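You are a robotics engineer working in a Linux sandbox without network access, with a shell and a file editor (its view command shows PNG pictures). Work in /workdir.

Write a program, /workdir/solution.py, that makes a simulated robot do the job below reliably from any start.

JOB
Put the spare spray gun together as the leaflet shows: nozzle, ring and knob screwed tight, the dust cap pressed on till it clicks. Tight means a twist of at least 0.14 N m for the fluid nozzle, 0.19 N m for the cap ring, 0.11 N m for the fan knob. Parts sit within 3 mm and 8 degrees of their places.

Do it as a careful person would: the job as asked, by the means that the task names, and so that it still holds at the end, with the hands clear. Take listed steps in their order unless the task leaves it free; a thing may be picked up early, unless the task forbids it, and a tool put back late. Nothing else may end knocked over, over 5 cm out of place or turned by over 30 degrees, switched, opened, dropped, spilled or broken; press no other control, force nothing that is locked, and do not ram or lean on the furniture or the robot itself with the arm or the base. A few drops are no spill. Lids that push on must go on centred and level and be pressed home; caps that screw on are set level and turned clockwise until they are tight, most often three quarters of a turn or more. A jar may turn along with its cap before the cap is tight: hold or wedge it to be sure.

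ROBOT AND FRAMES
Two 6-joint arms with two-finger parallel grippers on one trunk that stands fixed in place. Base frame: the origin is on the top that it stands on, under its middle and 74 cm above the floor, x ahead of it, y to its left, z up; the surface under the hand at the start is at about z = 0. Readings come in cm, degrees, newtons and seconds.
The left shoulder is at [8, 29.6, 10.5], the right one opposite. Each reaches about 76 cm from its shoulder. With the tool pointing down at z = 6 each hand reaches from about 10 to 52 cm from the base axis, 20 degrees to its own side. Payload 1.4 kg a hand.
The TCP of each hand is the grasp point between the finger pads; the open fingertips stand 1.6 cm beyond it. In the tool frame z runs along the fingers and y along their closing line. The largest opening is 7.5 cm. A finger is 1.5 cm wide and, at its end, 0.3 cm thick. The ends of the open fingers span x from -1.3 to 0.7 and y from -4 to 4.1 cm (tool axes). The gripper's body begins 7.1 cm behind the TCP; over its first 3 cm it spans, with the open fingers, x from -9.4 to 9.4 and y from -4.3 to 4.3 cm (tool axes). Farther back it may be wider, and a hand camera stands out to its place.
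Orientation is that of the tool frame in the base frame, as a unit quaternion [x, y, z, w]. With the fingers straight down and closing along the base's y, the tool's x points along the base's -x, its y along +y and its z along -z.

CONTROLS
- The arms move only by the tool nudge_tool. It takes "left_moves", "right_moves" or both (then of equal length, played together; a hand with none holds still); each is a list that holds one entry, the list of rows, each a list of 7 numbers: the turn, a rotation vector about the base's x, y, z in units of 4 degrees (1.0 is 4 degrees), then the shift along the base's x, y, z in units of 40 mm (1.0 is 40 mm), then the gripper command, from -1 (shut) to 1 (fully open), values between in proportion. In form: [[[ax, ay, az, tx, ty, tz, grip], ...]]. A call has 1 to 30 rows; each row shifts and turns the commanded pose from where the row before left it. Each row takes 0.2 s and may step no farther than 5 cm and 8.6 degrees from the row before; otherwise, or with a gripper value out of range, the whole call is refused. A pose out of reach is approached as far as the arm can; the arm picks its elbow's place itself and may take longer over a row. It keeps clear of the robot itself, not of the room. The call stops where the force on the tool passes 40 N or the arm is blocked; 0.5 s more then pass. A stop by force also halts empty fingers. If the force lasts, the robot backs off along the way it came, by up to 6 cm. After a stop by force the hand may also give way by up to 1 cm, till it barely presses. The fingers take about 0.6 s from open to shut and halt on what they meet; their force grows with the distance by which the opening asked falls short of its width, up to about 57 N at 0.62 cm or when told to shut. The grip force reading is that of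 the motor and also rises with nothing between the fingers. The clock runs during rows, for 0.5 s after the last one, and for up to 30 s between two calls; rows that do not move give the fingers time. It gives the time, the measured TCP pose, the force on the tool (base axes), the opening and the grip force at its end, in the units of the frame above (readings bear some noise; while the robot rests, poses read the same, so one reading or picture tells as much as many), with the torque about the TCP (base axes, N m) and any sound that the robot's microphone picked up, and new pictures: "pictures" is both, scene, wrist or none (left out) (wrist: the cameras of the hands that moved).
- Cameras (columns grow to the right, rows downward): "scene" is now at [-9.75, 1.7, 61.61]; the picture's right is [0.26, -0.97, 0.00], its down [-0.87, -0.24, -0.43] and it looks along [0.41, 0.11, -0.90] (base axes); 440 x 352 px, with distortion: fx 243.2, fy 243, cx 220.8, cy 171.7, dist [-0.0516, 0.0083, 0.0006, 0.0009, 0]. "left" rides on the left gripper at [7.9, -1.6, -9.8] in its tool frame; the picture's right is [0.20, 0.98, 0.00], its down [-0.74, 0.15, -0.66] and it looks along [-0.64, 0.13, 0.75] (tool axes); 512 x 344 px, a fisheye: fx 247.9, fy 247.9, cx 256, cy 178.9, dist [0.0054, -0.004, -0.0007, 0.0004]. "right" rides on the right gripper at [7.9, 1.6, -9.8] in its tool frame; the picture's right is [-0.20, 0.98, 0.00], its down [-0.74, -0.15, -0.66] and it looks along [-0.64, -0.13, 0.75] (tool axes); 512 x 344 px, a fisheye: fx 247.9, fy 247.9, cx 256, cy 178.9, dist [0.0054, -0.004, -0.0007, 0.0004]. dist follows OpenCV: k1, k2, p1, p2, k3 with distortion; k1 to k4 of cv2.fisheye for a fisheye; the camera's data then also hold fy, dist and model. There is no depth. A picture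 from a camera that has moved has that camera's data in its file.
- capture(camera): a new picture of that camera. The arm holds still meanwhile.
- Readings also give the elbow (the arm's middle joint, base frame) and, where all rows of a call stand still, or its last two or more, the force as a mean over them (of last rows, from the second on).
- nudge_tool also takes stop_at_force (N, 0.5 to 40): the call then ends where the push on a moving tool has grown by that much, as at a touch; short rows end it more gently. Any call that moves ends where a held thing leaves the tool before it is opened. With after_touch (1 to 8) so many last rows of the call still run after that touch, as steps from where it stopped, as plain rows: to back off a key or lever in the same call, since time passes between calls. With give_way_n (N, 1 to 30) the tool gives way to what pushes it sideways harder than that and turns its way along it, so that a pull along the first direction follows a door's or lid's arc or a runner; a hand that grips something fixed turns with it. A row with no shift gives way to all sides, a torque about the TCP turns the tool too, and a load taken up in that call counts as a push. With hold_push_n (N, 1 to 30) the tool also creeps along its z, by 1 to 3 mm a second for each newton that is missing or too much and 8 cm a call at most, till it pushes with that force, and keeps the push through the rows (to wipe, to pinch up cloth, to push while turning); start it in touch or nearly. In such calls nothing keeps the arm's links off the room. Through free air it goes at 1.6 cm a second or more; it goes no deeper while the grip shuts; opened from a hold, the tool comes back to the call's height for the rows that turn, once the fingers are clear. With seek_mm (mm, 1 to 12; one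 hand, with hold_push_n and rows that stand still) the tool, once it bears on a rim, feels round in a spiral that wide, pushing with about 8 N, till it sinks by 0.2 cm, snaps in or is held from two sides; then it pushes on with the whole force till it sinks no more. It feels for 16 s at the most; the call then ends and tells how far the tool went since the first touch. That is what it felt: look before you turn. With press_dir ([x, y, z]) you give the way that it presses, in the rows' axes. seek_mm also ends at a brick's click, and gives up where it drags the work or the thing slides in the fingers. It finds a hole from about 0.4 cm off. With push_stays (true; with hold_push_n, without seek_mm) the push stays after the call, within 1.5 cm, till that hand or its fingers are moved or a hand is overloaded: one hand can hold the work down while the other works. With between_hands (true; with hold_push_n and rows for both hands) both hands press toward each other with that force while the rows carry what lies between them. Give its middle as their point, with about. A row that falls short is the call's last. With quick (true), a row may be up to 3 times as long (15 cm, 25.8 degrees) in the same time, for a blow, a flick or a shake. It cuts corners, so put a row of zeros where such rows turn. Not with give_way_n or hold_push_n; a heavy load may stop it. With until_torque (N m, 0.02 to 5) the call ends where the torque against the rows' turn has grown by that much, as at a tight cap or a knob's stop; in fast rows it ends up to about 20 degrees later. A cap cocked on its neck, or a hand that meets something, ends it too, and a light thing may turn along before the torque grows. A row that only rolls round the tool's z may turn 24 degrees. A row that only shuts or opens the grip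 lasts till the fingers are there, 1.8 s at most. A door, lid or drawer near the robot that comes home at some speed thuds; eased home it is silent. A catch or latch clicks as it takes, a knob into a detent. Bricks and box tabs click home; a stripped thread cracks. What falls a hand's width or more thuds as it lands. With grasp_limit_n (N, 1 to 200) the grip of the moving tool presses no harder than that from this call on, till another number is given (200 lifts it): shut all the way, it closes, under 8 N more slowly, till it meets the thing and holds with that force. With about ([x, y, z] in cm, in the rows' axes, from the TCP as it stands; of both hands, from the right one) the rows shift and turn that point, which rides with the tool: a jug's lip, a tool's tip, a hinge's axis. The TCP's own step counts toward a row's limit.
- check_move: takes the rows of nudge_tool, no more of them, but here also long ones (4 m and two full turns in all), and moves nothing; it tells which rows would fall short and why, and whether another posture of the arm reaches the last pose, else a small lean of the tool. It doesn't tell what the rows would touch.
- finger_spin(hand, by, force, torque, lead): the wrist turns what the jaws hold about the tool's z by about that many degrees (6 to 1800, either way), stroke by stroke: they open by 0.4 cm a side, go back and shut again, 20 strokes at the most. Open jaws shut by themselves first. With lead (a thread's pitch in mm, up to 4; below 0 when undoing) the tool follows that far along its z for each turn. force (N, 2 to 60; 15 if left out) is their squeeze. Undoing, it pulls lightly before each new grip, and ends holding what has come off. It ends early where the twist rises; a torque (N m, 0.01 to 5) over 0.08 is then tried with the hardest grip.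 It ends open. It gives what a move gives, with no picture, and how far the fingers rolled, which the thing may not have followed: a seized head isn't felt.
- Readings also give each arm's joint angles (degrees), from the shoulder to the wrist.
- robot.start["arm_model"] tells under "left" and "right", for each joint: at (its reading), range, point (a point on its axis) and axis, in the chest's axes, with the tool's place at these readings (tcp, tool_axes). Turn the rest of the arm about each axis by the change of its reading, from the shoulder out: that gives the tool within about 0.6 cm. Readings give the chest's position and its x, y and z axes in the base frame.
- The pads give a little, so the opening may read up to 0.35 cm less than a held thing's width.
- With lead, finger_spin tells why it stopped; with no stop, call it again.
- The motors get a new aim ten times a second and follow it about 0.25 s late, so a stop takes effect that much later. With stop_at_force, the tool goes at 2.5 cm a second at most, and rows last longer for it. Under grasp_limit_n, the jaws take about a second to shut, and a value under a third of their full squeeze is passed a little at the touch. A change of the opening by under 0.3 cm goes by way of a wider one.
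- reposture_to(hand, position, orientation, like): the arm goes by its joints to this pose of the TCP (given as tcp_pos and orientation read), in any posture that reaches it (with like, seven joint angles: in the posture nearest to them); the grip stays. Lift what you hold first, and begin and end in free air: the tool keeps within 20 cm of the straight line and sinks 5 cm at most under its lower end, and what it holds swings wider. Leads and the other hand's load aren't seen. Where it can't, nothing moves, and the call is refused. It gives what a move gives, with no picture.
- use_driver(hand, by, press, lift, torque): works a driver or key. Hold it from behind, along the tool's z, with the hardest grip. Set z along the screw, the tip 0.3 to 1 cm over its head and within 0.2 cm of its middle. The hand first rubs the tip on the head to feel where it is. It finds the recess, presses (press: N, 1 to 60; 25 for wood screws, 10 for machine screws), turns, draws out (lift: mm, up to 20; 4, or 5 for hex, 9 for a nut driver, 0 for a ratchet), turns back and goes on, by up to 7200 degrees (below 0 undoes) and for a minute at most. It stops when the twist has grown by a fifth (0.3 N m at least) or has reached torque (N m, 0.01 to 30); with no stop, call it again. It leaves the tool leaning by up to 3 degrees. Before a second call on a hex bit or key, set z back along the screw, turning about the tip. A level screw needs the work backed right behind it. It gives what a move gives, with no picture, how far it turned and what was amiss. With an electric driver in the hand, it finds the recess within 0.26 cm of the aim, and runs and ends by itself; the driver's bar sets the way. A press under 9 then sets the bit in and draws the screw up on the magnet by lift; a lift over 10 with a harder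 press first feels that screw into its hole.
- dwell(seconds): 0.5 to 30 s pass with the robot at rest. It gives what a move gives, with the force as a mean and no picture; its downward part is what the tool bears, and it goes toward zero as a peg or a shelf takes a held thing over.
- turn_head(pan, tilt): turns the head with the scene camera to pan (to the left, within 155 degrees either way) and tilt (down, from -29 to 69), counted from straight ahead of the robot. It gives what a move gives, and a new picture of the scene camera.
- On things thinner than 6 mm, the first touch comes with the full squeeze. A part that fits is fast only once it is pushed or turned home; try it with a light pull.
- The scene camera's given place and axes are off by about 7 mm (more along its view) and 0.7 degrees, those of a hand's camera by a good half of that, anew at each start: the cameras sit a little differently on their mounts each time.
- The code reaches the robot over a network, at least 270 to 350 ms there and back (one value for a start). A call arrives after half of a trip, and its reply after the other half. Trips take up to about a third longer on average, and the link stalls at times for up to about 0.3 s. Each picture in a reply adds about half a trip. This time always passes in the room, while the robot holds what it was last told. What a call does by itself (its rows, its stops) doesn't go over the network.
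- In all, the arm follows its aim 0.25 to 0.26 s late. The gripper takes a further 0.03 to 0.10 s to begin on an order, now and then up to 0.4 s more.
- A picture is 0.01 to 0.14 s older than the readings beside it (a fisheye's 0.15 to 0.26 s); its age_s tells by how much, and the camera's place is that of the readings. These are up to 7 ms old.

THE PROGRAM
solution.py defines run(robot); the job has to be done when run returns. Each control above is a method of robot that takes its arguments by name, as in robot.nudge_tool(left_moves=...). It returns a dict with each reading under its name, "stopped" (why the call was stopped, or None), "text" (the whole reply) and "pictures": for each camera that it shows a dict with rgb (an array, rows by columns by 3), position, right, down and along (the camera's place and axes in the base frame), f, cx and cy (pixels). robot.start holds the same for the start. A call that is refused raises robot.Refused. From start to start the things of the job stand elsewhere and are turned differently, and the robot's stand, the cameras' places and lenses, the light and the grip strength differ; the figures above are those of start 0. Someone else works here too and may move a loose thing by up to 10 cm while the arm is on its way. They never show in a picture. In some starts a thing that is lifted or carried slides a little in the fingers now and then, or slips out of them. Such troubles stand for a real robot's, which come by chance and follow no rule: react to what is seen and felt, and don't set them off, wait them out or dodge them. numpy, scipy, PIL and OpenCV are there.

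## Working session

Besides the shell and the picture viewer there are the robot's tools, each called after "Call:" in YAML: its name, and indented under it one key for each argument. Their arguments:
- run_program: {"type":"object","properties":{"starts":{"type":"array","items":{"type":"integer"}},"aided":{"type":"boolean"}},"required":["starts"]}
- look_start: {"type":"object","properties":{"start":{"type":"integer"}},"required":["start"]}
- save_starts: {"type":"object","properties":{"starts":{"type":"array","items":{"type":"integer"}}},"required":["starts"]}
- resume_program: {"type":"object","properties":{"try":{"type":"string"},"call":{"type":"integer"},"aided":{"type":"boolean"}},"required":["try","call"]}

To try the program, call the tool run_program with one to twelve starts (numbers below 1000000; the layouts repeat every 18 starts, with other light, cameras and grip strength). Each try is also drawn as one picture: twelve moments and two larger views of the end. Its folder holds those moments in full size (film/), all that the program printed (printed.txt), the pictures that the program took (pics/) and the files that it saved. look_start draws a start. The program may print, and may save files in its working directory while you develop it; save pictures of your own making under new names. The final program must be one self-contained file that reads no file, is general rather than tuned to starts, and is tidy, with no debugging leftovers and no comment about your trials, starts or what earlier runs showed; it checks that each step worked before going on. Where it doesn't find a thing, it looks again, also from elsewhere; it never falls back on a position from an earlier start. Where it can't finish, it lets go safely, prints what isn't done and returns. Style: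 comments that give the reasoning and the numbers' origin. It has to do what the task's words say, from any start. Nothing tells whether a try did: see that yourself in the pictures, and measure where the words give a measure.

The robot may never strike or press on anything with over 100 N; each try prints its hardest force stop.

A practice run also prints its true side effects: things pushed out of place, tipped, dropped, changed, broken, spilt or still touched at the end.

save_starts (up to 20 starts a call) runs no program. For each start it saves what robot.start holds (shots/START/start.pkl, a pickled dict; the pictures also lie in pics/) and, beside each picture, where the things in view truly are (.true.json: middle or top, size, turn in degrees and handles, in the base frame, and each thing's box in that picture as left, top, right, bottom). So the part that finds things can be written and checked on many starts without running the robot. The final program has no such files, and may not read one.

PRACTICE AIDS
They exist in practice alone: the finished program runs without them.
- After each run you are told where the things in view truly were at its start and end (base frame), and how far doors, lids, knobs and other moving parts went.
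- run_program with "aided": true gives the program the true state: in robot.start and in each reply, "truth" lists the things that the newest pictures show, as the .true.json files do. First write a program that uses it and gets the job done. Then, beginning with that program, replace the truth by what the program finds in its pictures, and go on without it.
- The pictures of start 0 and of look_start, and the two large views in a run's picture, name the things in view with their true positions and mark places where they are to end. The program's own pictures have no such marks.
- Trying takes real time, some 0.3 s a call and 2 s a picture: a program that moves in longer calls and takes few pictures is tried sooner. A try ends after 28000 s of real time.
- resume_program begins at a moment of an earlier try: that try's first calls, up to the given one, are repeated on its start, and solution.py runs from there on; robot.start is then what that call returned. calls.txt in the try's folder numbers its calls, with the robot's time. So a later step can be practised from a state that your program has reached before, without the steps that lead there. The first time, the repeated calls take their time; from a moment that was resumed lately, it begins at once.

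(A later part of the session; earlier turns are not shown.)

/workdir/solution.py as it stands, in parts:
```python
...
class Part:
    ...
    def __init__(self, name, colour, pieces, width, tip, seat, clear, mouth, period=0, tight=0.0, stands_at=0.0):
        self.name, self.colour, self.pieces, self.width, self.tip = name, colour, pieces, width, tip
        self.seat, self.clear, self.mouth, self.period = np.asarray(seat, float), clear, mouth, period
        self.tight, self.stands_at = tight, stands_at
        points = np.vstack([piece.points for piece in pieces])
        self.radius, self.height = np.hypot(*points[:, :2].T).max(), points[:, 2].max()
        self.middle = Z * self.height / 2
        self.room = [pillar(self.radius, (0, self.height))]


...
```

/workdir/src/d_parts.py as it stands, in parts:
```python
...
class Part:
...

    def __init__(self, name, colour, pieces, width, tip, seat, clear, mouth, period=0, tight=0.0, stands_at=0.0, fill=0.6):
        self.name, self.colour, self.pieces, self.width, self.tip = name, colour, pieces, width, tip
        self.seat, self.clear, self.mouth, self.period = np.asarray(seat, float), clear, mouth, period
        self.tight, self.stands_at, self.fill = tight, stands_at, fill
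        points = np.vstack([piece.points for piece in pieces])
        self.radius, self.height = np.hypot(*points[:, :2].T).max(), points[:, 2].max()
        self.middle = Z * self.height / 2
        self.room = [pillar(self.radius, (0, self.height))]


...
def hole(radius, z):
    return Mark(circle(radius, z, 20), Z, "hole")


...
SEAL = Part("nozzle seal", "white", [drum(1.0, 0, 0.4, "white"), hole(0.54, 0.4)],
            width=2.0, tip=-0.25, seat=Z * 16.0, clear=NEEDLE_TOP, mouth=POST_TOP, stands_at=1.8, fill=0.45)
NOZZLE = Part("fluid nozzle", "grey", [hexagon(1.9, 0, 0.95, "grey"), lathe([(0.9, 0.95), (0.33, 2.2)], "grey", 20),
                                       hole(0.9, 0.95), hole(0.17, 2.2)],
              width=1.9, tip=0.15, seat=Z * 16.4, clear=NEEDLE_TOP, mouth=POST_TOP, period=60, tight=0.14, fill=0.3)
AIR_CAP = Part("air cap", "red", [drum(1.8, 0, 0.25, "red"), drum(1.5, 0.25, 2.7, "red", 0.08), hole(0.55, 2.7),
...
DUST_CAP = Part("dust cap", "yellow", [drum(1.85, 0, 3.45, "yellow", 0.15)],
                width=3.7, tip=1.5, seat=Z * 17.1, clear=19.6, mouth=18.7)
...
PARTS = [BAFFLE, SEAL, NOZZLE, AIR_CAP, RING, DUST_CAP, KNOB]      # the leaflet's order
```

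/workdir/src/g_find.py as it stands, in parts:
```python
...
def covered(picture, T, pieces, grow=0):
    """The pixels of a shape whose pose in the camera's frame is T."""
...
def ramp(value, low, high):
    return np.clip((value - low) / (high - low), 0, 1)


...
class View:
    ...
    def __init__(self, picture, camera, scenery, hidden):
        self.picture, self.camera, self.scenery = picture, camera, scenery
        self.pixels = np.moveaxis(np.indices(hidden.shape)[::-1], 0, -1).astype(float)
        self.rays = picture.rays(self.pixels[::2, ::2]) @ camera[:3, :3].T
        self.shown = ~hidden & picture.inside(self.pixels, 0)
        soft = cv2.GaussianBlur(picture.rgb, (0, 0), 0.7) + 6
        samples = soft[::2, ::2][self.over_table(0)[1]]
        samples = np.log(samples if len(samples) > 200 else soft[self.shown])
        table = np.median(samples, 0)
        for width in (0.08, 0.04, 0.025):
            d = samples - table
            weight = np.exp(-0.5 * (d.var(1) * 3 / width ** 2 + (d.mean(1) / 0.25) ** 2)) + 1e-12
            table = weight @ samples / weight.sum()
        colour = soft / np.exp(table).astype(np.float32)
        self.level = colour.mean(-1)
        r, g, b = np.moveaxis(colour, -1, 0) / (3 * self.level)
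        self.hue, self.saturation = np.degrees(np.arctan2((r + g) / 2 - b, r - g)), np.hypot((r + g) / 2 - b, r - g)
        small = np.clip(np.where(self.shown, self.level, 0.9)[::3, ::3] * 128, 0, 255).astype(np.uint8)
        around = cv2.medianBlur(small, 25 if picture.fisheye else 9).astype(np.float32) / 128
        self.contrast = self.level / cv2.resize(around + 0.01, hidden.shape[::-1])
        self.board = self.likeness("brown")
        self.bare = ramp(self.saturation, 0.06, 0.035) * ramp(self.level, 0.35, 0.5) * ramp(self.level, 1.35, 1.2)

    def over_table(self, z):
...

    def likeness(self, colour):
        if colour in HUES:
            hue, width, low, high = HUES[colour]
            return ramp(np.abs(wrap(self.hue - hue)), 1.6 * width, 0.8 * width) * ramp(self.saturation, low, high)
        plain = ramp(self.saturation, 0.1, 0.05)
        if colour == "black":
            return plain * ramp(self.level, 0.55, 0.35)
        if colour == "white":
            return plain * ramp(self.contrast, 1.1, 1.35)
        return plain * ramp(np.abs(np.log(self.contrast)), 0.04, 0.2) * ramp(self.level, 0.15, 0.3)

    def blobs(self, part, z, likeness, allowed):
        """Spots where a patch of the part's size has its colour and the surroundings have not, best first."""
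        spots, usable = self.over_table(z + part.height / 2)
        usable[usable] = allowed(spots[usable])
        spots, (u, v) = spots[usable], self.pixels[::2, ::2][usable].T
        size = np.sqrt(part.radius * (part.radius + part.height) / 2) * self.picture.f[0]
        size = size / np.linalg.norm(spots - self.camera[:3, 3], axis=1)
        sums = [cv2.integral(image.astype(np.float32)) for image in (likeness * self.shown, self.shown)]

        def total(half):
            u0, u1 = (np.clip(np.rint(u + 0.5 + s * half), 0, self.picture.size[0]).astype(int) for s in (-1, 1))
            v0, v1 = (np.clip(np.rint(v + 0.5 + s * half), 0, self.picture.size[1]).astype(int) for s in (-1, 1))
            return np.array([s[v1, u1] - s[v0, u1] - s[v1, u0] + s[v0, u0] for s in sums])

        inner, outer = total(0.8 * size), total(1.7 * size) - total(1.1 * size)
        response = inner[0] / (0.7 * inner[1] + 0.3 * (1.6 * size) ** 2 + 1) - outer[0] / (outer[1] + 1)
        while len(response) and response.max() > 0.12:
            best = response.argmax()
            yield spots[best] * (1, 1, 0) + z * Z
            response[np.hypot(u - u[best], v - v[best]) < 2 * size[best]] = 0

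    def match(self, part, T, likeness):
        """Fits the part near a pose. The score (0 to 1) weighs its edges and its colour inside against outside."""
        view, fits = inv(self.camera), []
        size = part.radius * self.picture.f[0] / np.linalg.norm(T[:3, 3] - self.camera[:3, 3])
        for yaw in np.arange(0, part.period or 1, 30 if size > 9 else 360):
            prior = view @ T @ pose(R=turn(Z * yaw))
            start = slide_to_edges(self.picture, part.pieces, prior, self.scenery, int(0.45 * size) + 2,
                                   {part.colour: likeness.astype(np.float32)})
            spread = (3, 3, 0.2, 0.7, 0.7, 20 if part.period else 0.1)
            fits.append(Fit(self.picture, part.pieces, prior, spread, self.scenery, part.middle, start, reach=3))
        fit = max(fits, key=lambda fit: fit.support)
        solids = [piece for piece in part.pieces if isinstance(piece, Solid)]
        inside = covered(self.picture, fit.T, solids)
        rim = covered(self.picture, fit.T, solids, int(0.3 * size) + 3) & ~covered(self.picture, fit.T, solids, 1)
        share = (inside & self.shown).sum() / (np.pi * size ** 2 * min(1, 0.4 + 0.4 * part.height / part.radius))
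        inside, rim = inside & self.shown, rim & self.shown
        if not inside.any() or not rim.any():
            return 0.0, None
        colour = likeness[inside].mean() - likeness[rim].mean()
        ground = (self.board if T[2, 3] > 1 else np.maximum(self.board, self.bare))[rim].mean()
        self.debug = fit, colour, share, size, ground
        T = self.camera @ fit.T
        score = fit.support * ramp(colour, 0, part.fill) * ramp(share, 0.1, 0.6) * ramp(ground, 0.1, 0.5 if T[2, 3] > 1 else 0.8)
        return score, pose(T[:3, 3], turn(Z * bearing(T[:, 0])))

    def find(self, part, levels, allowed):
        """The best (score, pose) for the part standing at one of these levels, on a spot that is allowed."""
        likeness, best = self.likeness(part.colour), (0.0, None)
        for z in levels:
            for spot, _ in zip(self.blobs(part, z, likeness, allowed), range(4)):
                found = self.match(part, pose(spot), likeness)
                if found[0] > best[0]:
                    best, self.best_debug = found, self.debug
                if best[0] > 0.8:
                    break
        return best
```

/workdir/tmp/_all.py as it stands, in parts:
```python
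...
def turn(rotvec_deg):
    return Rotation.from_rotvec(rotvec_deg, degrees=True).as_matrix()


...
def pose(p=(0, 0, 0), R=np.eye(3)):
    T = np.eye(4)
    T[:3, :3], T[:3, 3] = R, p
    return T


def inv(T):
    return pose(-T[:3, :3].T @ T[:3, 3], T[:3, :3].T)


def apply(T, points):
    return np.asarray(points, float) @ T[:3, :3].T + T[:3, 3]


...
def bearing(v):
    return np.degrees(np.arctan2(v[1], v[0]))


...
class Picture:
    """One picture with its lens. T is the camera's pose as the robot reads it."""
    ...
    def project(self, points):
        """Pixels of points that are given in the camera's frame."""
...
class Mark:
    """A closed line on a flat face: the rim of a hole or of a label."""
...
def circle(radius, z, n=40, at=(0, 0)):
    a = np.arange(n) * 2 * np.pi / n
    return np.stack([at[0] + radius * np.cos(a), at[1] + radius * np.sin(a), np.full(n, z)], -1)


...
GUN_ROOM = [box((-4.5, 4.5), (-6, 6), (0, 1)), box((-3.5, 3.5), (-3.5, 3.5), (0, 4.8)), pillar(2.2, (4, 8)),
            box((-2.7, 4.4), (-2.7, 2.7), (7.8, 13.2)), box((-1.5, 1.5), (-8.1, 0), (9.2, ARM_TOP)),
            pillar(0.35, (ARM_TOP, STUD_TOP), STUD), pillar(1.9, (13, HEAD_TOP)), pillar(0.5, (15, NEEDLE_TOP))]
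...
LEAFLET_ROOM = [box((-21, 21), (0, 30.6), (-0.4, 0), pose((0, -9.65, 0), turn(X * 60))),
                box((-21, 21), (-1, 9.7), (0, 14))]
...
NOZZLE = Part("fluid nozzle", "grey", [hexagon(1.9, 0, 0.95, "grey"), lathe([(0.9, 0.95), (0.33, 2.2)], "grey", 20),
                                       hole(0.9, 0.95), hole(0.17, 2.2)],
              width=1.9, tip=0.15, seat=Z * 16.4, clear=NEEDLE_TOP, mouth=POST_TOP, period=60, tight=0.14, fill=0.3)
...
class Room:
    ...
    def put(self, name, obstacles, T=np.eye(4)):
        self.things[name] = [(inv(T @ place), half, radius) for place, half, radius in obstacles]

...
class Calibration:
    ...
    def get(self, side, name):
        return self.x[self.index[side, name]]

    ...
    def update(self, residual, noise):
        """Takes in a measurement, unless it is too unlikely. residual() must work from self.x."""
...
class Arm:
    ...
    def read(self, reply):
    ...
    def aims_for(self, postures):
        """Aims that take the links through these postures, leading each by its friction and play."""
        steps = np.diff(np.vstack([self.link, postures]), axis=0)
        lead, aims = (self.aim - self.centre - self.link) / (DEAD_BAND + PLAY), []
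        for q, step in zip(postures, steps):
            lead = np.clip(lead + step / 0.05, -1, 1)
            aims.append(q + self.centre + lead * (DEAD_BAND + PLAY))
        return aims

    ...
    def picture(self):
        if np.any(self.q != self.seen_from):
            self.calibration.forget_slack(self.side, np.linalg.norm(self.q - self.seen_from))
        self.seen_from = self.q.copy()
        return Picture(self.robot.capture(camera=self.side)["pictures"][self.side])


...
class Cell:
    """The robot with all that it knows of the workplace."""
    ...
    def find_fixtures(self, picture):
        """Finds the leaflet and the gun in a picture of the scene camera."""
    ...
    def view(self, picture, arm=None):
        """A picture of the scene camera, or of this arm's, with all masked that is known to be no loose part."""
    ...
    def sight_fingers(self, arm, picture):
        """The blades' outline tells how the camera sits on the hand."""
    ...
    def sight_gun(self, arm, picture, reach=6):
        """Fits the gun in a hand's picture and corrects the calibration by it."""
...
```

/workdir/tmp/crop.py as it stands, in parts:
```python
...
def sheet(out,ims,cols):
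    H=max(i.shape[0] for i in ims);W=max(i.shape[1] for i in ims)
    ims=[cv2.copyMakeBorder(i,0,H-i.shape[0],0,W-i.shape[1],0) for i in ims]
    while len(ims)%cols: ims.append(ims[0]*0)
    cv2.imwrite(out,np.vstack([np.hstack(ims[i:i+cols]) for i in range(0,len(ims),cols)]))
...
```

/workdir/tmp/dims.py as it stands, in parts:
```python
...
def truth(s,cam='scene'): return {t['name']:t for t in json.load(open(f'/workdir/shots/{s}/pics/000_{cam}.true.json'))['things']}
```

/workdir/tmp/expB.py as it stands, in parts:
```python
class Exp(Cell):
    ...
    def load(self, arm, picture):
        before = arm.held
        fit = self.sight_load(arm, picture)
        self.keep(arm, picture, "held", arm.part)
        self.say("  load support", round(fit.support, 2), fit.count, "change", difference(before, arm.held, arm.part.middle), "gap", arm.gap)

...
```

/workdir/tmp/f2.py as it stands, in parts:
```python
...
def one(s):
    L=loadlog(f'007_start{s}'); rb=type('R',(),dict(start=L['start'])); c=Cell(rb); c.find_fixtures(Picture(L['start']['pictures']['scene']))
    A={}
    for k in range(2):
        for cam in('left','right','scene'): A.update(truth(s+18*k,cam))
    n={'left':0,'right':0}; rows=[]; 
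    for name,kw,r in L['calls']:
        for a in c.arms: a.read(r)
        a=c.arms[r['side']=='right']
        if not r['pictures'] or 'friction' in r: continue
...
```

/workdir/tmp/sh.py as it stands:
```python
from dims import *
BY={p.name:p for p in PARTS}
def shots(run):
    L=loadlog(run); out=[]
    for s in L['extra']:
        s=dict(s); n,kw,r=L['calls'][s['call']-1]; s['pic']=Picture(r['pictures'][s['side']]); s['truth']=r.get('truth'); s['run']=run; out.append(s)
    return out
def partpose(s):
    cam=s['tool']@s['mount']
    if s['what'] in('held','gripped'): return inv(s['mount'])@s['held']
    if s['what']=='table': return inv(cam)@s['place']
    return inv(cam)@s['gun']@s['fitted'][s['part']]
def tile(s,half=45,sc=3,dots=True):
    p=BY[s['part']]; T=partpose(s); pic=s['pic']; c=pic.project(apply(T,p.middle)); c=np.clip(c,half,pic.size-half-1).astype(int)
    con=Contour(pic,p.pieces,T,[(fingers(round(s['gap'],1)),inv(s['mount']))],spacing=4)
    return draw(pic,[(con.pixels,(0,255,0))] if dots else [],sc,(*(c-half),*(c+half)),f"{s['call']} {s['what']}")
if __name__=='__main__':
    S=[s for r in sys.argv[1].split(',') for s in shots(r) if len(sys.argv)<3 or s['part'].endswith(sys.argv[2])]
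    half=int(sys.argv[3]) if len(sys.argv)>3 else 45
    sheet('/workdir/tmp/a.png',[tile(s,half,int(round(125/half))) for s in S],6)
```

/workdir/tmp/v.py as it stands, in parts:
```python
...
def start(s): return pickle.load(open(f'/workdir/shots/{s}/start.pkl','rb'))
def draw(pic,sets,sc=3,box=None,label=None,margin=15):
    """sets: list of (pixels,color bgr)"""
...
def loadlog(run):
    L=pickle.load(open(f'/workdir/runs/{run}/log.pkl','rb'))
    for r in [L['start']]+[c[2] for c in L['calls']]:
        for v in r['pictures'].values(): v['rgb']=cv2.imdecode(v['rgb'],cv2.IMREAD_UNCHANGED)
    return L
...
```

View /workdir/tmp/a.png

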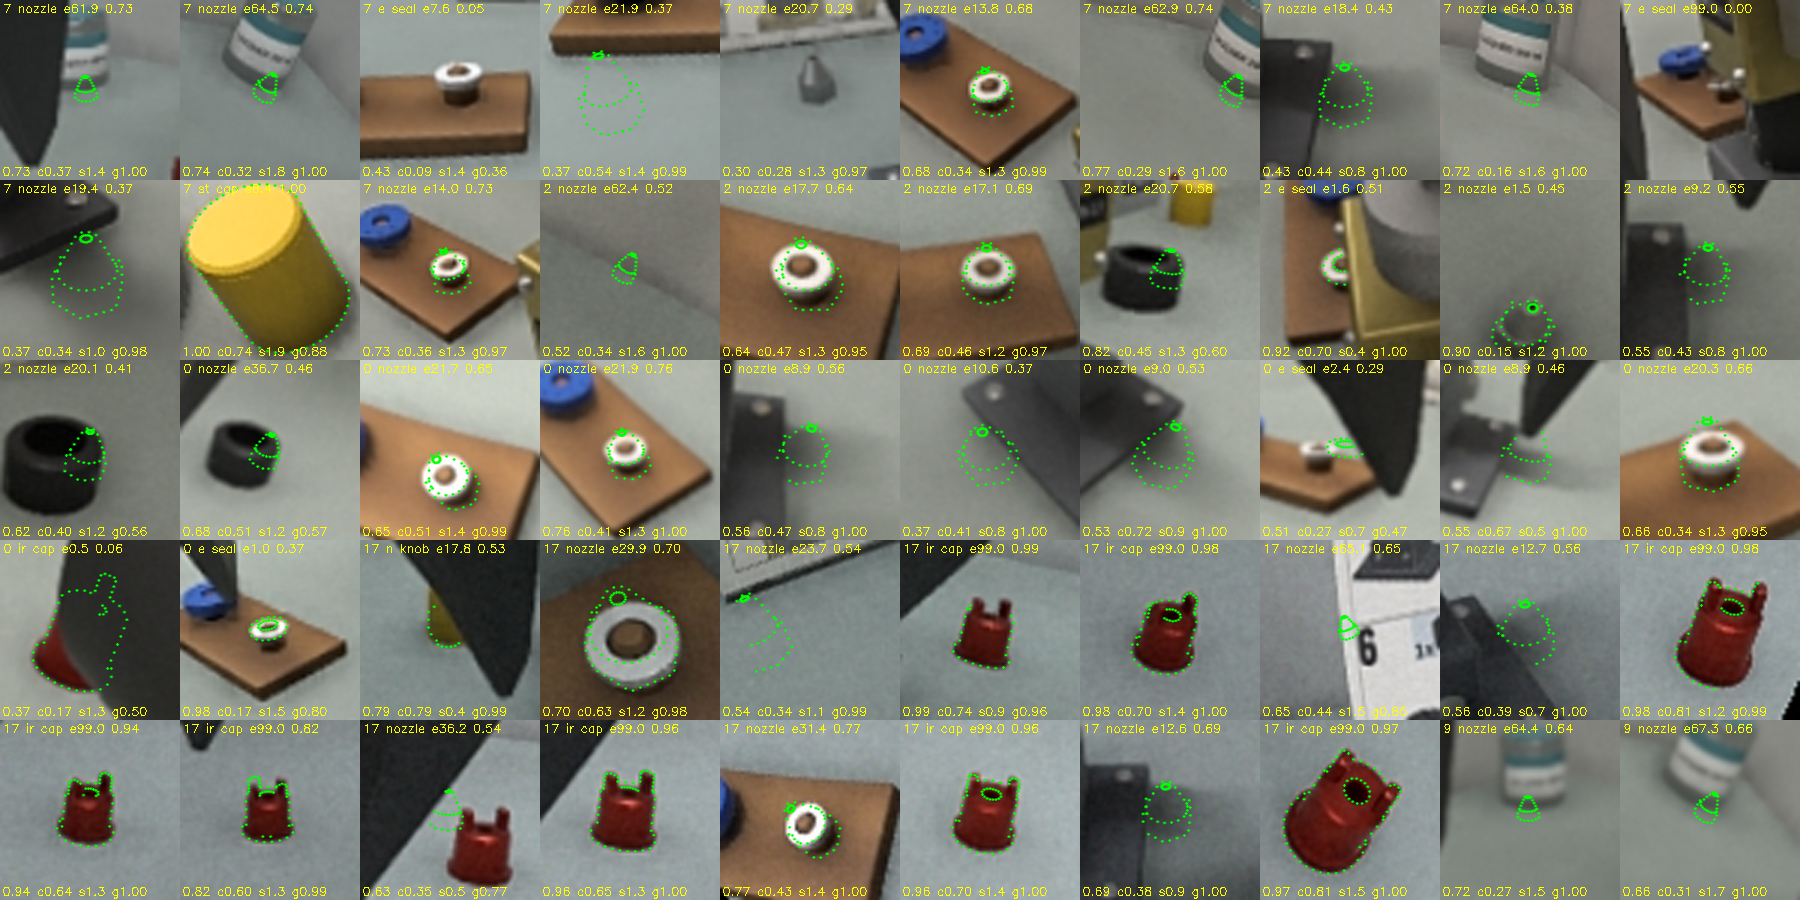

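```bash
cd /workdir; python - <<'E'
s=open('/workdir/src/g_find.py').read()
s=s.replace('''        self.board = self.likeness("brown")
        self.bare = ramp(self.saturation, 0.06, 0.035) * ramp(self.level, 0.35, 0.5) * ramp(self.level, 1.35, 1.2)
''','''        # Things have crisp edges; the table and the shadows on it have none.
        shade = np.log(self.level + 0.15)
        self.detail = cv2.GaussianBlur(np.abs(cv2.GaussianBlur(shade, (0, 0), 0.7) - cv2.GaussianBlur(shade, (0, 0), 1.8)), (0, 0), 1)
        self.board = self.likeness("brown")
        self.bare = ramp(self.saturation, 0.06, 0.035) * ramp(self.level, 0.35, 0.5) * ramp(self.level, 1.35, 1.2)
''')
s=s.replace('''        return plain * ramp(np.abs(np.log(self.contrast)), 0.04, 0.2) * ramp(self.level, 0.15, 0.3)''',
'''        return plain * ramp(cv2.GaussianBlur(self.detail, (0, 0), 1.5), 0.004, 0.016) * ramp(self.level, 0.15, 0.3)''')
s=s.replace('''        ground = (self.board if T[2, 3] > 1 else np.maximum(self.board, self.bare))[rim].mean()
''','''        ground = (self.board if T[2, 3] > 1 else self.bare)[rim].mean()
        if part is NOZZLE:
            wide = covered(self.picture, fit.T, solids, int(0.5 * size) + 6) & ~covered(self.picture, fit.T, solids, 4)
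            self.dbg2 = np.percentile(self.detail[wide], 90), np.percentile(self.detail[inside], 70), self.shown[wide].mean(), np.median(self.contrast[inside])
''')
s=s.replace("self.debug = fit, colour, share, size, ground","self.debug = fit, colour, share, size, ground, getattr(self, 'dbg2', None)")
open('/workdir/src/g_find.py','w').write(s)
E
cat > tmp/f3.py <<'E'
# gather views (picture, camera, cell state) once, for quick tests of the finder
from dims import *
from sh import shots,BY
def views():
    out=[]
    def alltruth(s):
        A={}
        for k in range(2):
            for cam in('left','right','scene'): A.update(truth(s%18+18*k,cam))
        return {k:np.array(t['centre']) for k,t in A.items()}
    import copy
    for s in (7,2,0,17,9,10):
        L=loadlog(f'007_start{s}'); rb=type('R',(),dict(start=L['start'])); c=Cell(rb); c.find_fixtures(Picture(L['start']['pictures']['scene'])); n={'left':0,'right':0}
        for name,kw,r in L['calls']:
            for a in c.arms: a.read(r)
            a=c.arms[r['side']=='right']
            if not r['pictures'] or 'friction' in r: continue
            rb.capture=lambda **k:r
            p=a.picture(); k=n[a.side]; n[a.side]+=1
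            if k<3: c.sight_fingers(a,p)
            c.sight_gun(a,p,(36,16,10,6)[min(k,3)])
            if k>=2 and k%2==0: out.append(dict(tag=f'{s}h',start=s,pic=r['pictures'][a.side],side=a.side,x=c.calibration.x.copy(),q=[b.q for b in c.arms],gap=a.gap,leaflet=c.leaflet,truth=alltruth(s)))
    for s in range(36):
        st=start(s); c=Cell(type('R',(),dict(start=st))); c.find_fixtures(Picture(st['pictures']['scene']))
        out.append(dict(tag=f'{s}s',start=s,pic=st['pictures']['scene'],side=None,x=c.calibration.x.copy(),q=[b.q for b in c.arms],gap=7.5,leaflet=c.leaflet,truth=alltruth(s)))
    return out
def make(d):
    c=Cell(type('R',(),dict(start=start(d['start'])))); c.calibration.x=d['x']; c.leaflet=d['leaflet']
    c.room.put("leaflet", LEAFLET_ROOM, c.leaflet); c.room.put("gun", GUN_ROOM, c.gun)
    for a,q in zip(c.arms,d['q']): a.q=a.link=q; a.gap=d['gap']
    a=d['side'] and c.arms[d['side']=='right']; p=Picture(d['pic'])
    return c,c.view(p,a)
if __name__=='__main__': pickle.dump(views(),open('/workdir/tmp/views.pkl','wb'))
E
python tmp/f3.py; cat > tmp/f4.py <<'E'
from f3 import *
from multiprocessing import Pool
V=pickle.load(open('/workdir/tmp/views.pkl','rb'))
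def one(i):
    d=V[i]; c,v=make(d); part=NOZZLE; lk=v.likeness(part.colour); out=[]
    for spot,_ in zip(v.blobs(part,0,lk,c.free_spots),range(5)):
        sc,P=v.match(part,pose(spot),lk)
        if sc>.3:
            g=v.debug; near=min((np.linalg.norm(P[:2,3]-t[:2]),k) for k,t in d['truth'].items())
            out.append((near[1]==part.name and near[0]<3,d['tag'],near[1][-6:] if near[0]<4.5 else '',round(sc,2),round(g[0].support,2),round(float(g[1]),2),round(g[3],1),round(float(g[4]),2),np.array(g[5])*(100,100,1,1)))
    return out
R=sum(Pool(2).map(one,range(len(V))),[])
T=np.array([[*r[3:8],*r[8]] for r in R if r[0]]); print('true',len(T),'score support colour size ground rimdetail indetail shown contrast'); print(np.percentile(T,[0,5,25,50,95,100],axis=0))
F=sorted([r for r in R if not r[0]],key=lambda r:-r[3]); print(len(F))
for r in F[:28]: print(r[1],r[2],np.array(r[3:8]),r[8])
E
OMP_NUM_THREADS=1 python tmp/f4.py
```

```text
true 56 score support colour size ground rimdetail indetail shown contrast
[[ 0.37  0.37  0.29  3.1   0.61  0.26  2.11  0.32  0.62]
 [ 0.48  0.54  0.37  3.6   1.    0.32  2.64  0.47  0.67]
 [ 0.83  0.86  0.51  6.9   1.    0.44  3.92  0.7   0.69]
 [ 0.91  0.91  0.6   7.5   1.    0.55  4.48  0.96  0.73]
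 [ 0.98  0.98  0.79  9.72  1.    7.14  6.44  1.    0.9 ]
 [ 0.99  0.99  0.85 10.5   1.   10.36  7.73  1.    1.  ]]
278
7h  [ 0.78  0.86  0.37 10.2   0.87] [3.03 9.45 0.97 0.58]
1s  [0.78 0.82 0.29 3.5  1.  ] [7.04 3.28 0.41 0.64]
2h  [0.77 0.79 0.29 3.3  1.  ] [5.89 3.72 0.51 0.85]
17s n knob [0.76 0.76 0.47 3.   0.82] [1.74 2.18 0.79 0.73]
34s n knob [0.75 0.75 0.31 3.   0.82] [1.48 5.73 0.99 0.81]
5s n knob [0.74 0.77 0.3  3.1  0.78] [0.71 6.2  1.   0.85]
10h  [0.73 0.79 0.31 3.4  0.74] [3.97 5.29 1.   0.65]
16s e seal [0.73 0.73 0.33 3.2  1.  ] [7.04 6.25 0.62 0.92]
26s  [0.73 0.73 0.37 3.8  1.  ] [5.24 3.73 0.5  1.08]
17h  [0.72 0.72 0.36 3.4  1.  ] [4.28 2.12 1.   0.82]
10h  [ 0.71  0.74  0.44 11.3   0.78] [6.2  3.8  0.9  0.84]
10h  [0.71 0.79 0.27 3.2  0.8 ] [3.87 6.47 1.   0.65]
0s e seal [0.71 0.71 0.3  3.3  1.  ] [6.63 5.53 0.55 0.83]
7s  [0.71 0.75 0.5  3.3  0.76] [4.59 3.81 1.   0.92]
17h  [0.7  0.7  0.49 6.8  1.  ] [5.24 1.91 0.52 0.75]
10h  [0.7  0.73 0.48 3.7  0.77] [5.54 4.88 0.67 0.87]
32s e seal [0.7  0.7  0.49 3.6  0.88] [7.38 2.98 0.51 0.92]
3s  [0.68 0.68 0.35 4.1  1.  ] [3.55 4.02 0.5  0.79]
1s  [0.67 0.69 0.49 3.5  0.78] [5.66 3.04 1.   0.97]
2s  [0.67 0.67 0.43 3.2  1.  ] [ 8.9  10.38  0.53  1.01]
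16s e seal [0.67 0.67 0.45 3.3  0.98] [9.13 2.64 0.47 0.93]
17s  [0.67 0.67 0.41 3.8  0.99] [3.45 4.01 0.52 0.79]
24s  [0.67 0.67 0.41 3.   1.  ] [6.31 2.32 0.57 0.85]
9h  [0.66 0.77 0.32 3.9  0.7 ] [4.14 6.11 1.   0.74]
9h  [0.65 0.65 0.37 3.5  1.  ] [5.18 4.93 1.   0.87]
7h  [0.64 0.85 0.27 3.9  0.69] [5.22 7.27 1.   0.69]
17h  [0.64 0.64 0.6  5.7  0.98] [5.19 2.75 0.69 0.98]
5s  [0.63 0.83 0.28 3.4  1.  ] [3.55 3.07 0.53 0.89]
```

```bash
cd /workdir; python - <<'E'
s=open('/workdir/src/g_find.py').read()
a=s.index("        solids = [piece for piece in part.pieces"); b=s.index("    def find(self, part")
s=s[:a]+'''        solids = [piece for piece in part.pieces if isinstance(piece, Solid)]
        away = cv2.distanceTransform((~covered(self.picture, fit.T, solids)).astype(np.uint8), cv2.DIST_L2, 3)
        inside, rim, beyond = (self.shown & (away >= near) & (away <= far)
                               for near, far in ((0, 0), (1.5, 0.3 * size + 3.5), (4, 0.5 * size + 7)))
        if min(inside.sum(), rim.sum(), beyond.sum()) < 5:
            return 0.0, None
        ground = (self.board if T[2, 3] > 1 else self.bare)[rim].mean()
        score = (fit.support * ramp(likeness[inside].mean() - likeness[rim].mean(), 0, part.fill)
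                 * ramp(inside.sum() / size ** 2 / (1 + part.height / part.radius), 0.12, 0.75)
                 * ramp(ground, 0.1, 0.5 if T[2, 3] > 1 else 0.8))
        if part is NOZZLE:
            # Its colour is nearly the table's, so it has to be the one crisp thing in smooth surroundings.
            score *= ramp(np.percentile(self.detail[beyond], 80) / np.percentile(self.detail[inside], 70), 0.6, 0.25)
            score *= ramp(self.saturation[inside].mean(), 0.08, 0.05)
        self.debug = fit, likeness[inside].mean() - likeness[rim].mean(), 0, size, ground
        T = self.camera @ fit.T
        return score, pose(T[:3, 3], turn(Z * bearing(T[:, 0])))

'''+s[b:]
open('/workdir/src/g_find.py','w').write(s)
s=open('/workdir/src/d_parts.py').read()
s=s.replace("tight=0.14, fill=0.3)","tight=0.14, fill=0.4)").replace("stands_at=1.8, fill=0.45)","stands_at=1.8, fill=0.35)")
open('/workdir/src/d_parts.py','w').write(s)
E
cat > tmp/f4.py <<'E'
from f3 import *
from multiprocessing import Pool
V=pickle.load(open('/workdir/tmp/views.pkl','rb'))
def one(i):
    d=V[i]; c,v=make(d); out=[]; p=v.picture
    for part in PARTS:
        sc,P=v.find(part,[part.stands_at],c.free_spots); t=d['truth'].get(part.name)
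        if t is None or (part is DUST_CAP and d['tag']=='7h'): continue
        px=p.project(apply(inv(v.camera),t)); vis=bool(p.inside(px,8) and v.shown[int(px[1]),int(px[0])])
        e=np.linalg.norm(P[:2,3]-t[:2]) if P is not None else 99; im=None
        if (e>3 and sc>.4) or (vis and (sc<.5 or e>3)):
            cpx=p.project(apply(inv(v.camera),P[:3,3]+part.middle)) if P is not None and (sc>.4 or e<3) else px
            cpx=np.clip(cpx,30,p.size-31).astype(int); g=v.best_debug if P is not None else None
            im=draw(p,[(g[0].contour.pixels,(0,255,0))] if g else [],3,(*(cpx-30),*(cpx+30)),f"{d['tag']} {part.name[-6:]} e{e:.1f} {sc:.2f}")
            if g: cv2.putText(im,f'{g[0].support:.2f} c{g[1]:.2f} g{g[4]:.2f}',(2,175),0,.4,(0,255,255))
        out.append((d['tag'],part.name,vis,e,sc,0,im))
    return out
R=sum(Pool(2).map(one,range(len(V))),[])
for p in PARTS:
    r=[x for x in R if x[1]==p.name]
    print(p.name,'visible',sum(bool(x[2]) for x in r),'found',sum(x[3]<3 and x[4]>.5 for x in r),'weak',sum(bool(x[2]) and not(x[3]<3 and x[4]>.5) for x in r),'false',sorted(round(float(x[4]),2) for x in r if x[3]>3 and x[4]>.3))
ims=[x[6] for x in R if x[6] is not None]; print(len(ims)); sheet('tmp/a.png',ims[:40],10)
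E
OMP_NUM_THREADS=1 python tmp/f4.py
```

```text
air baffle visible 72 found 75 weak 1 false []
nozzle seal visible 74 found 68 weak 9 false []
fluid nozzle visible 73 found 51 weak 25 false [0.32, 0.34, 0.37, 0.37, 0.39, 0.39, 0.4, 0.41, 0.44, 0.44, 0.44, 0.49, 0.49, 0.51, 0.51, 0.51, 0.52, 0.52, 0.54, 0.54, 0.54, 0.57, 0.58, 0.58, 0.59, 0.59, 0.61, 0.61, 0.67]
air cap visible 70 found 74 weak 1 false []
cap ring visible 79 found 86 weak 4 false [0.65]
dust cap visible 71 found 77 weak 0 false []
fan knob visible 92 found 96 weak 0 false [0.31, 0.31, 0.45, 0.55]
55
```

View /workdir/tmp/a.png

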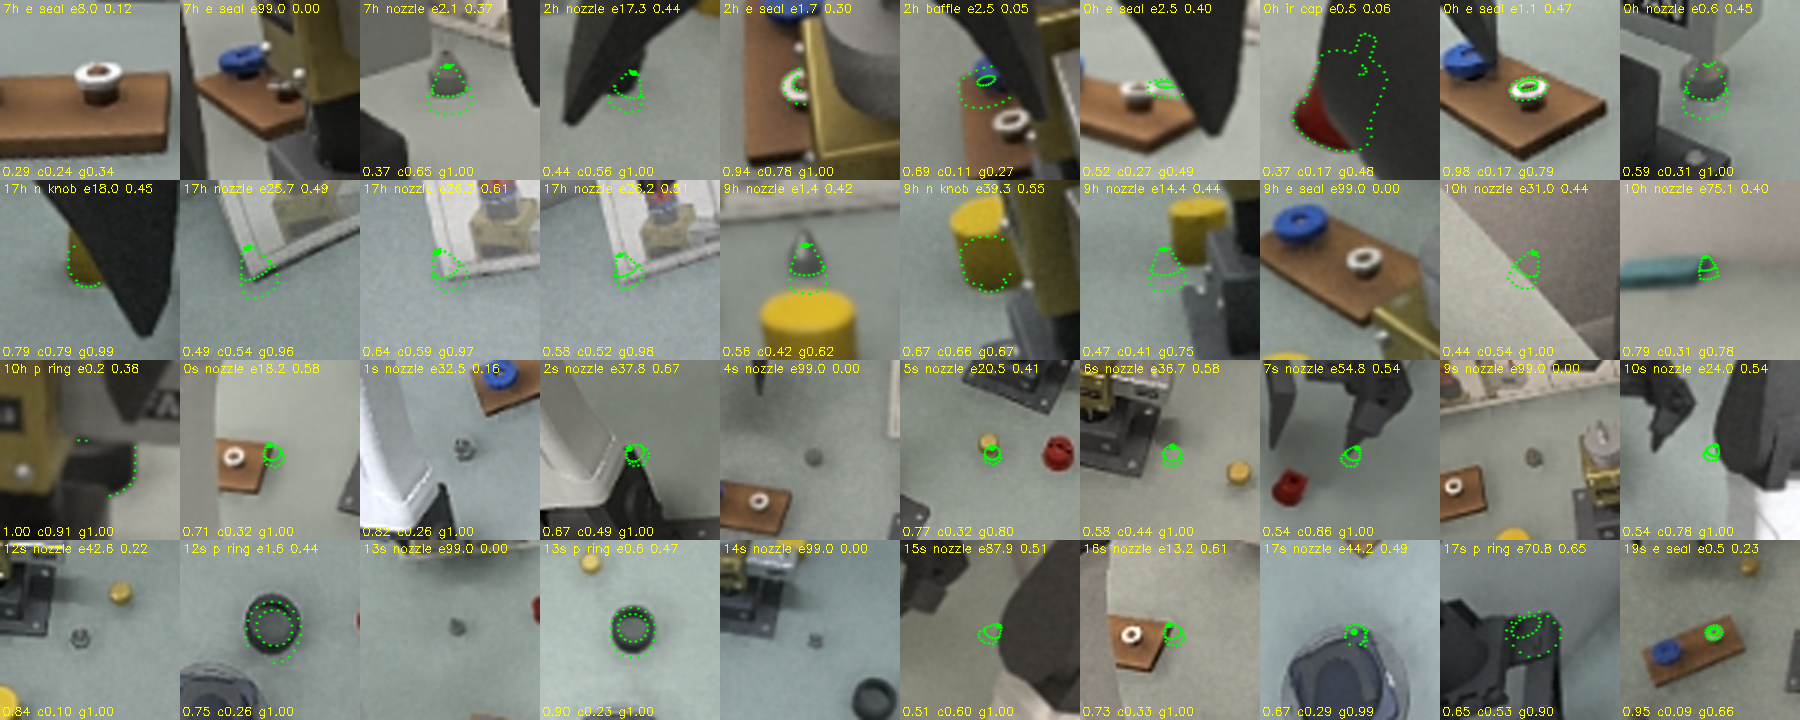

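```bash
cd /workdir; python - <<'E'
s=open('/workdir/src/g_find.py').read()
s=s.replace('''    def likeness(self, colour):''','''    def likeness(self, colour, on_peg=False):''')
s=s.replace('''            return plain * ramp(self.contrast, 1.1, 1.35)''','''            return plain * (ramp(self.level, 0.45, 0.75) if on_peg else ramp(self.contrast, 1.1, 1.3))''')
s=s.replace('''        return plain * ramp(cv2.GaussianBlur(self.detail, (0, 0), 1.5), 0.004, 0.016) * ramp(self.level, 0.15, 0.3)''',
'''        return ramp(self.detail, 0.005, 0.02)''')
s=s.replace('''        sums = [cv2.integral(image.astype(np.float32)) for image in (likeness * self.shown, self.shown)]
''','''        shown = self.shown | (part is NOZZLE)
        sums = [cv2.integral(image.astype(np.float32)) for image in (likeness * shown, shown)]
''')
s=s.replace('''        inner, outer = total(0.8 * size), total(1.7 * size) - total(1.1 * size)
''','''        halo = 3 * (part is NOZZLE)
        inner, outer = total(0.8 * size + halo / 3), total(1.7 * size + 1.5 * halo) - total(1.1 * size + halo)
''')
s=s.replace('''        inside, rim, beyond = (self.shown & (away >= near) & (away <= far)
                               for near, far in ((0, 0), (1.5, 0.3 * size + 3.5), (4, 0.5 * size + 7)))
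        if min(inside.sum(), rim.sum(), beyond.sum()) < 5:
            return 0.0, None
''','''        inside, rim = self.shown & (away == 0), self.shown & (away > 1.5) & (away < 0.3 * size + 3.5)
        body = inside & ~covered(self.picture, fit.T, [piece for piece in part.pieces if piece.material == "hole"])
        if min(body.sum(), rim.sum()) < 5:
            return 0.0, None
''')
a=s.index("        score = (fit.support * ramp("); b=s.index("        T = self.camera @ fit.T\n        return score")
s=s[:a]+'''        score = (fit.support * ramp(inside.sum() / size ** 2 / (1 + part.height / part.radius), 0.12, 0.75)
                 * ramp(ground, 0.1, 0.5 if T[2, 3] > 1 else 0.8))
        if part is NOZZLE:
            # Its colour is nearly the table's, so it has to be the one crisp thing in smooth surroundings.
            beyond = (away > 4) & (away < 0.4 * size + 7)
            score *= ramp(np.percentile(self.detail[beyond], 85) / np.percentile(self.detail[inside], 70), 0.7, 0.3)
            score *= ramp(self.saturation[inside].mean(), 0.07, 0.045) * ramp(np.median(self.contrast[inside]), 0.35, 0.5)
        else:
            score *= ramp(likeness[body].mean() - likeness[rim].mean(), 0, 0.35 if part is SEAL else 0.6)
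        self.debug = fit, likeness[body].mean() - likeness[rim].mean(), 0, size, ground
'''+s[b:]
s=s.replace('''        likeness, best = self.likeness(part.colour), (0.0, None)
        for z in levels:
            for spot, _ in zip(self.blobs(part, z, likeness, allowed), range(4)):''','''        best = 0.0, None
        for z in levels:
            likeness = self.likeness(part.colour, z > 1)
            if part is SEAL and z > 1:
                likeness = likeness * ramp(cv2.blur(self.board, (25, 25) if self.picture.fisheye else (9, 9)), 0.05, 0.25)
            for spot, _ in zip(self.blobs(part, z, likeness, allowed), range(6)):''')
s=s.replace("{part.colour: likeness.astype(np.float32)})","{part.colour: likeness * (part is not NOZZLE)})")
open('/workdir/src/g_find.py','w').write(s)
s=open('/workdir/src/d_parts.py').read()
s=s.replace(", fill=0.6):","):").replace("self.tight, self.stands_at, self.fill = tight, stands_at, fill","self.tight, self.stands_at = tight, stands_at")
s=s.replace(", fill=0.4)",")").replace(", fill=0.35)",")").replace(", fill=0.45)",")")
s=s.replace("hole(0.9, 0.95), hole(0.17, 2.2)]",'Mark(circle(0.9, 0.95, 20), Z, "seam"), hole(0.17, 2.2)]')
open('/workdir/src/d_parts.py','w').write(s)
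E
OMP_NUM_THREADS=1 python tmp/f4.py
```

```text
air baffle visible 72 found 75 weak 1 false []
nozzle seal visible 74 found 67 weak 10 false [0.3, 0.3, 0.3, 0.32, 0.32, 0.35, 0.38, 0.45, 0.49, 0.55, 0.57, 0.66, 0.7]
fluid nozzle visible 73 found 58 weak 15 false [0.36, 0.37, 0.4, 0.43, 0.43, 0.5, 0.61, 0.93]
air cap visible 70 found 74 weak 1 false []
cap ring visible 79 found 84 weak 4 false [0.59]
dust cap visible 71 found 77 weak 0 false []
fan knob visible 92 found 96 weak 0 false [0.31, 0.31, 0.45, 0.55]
38
```

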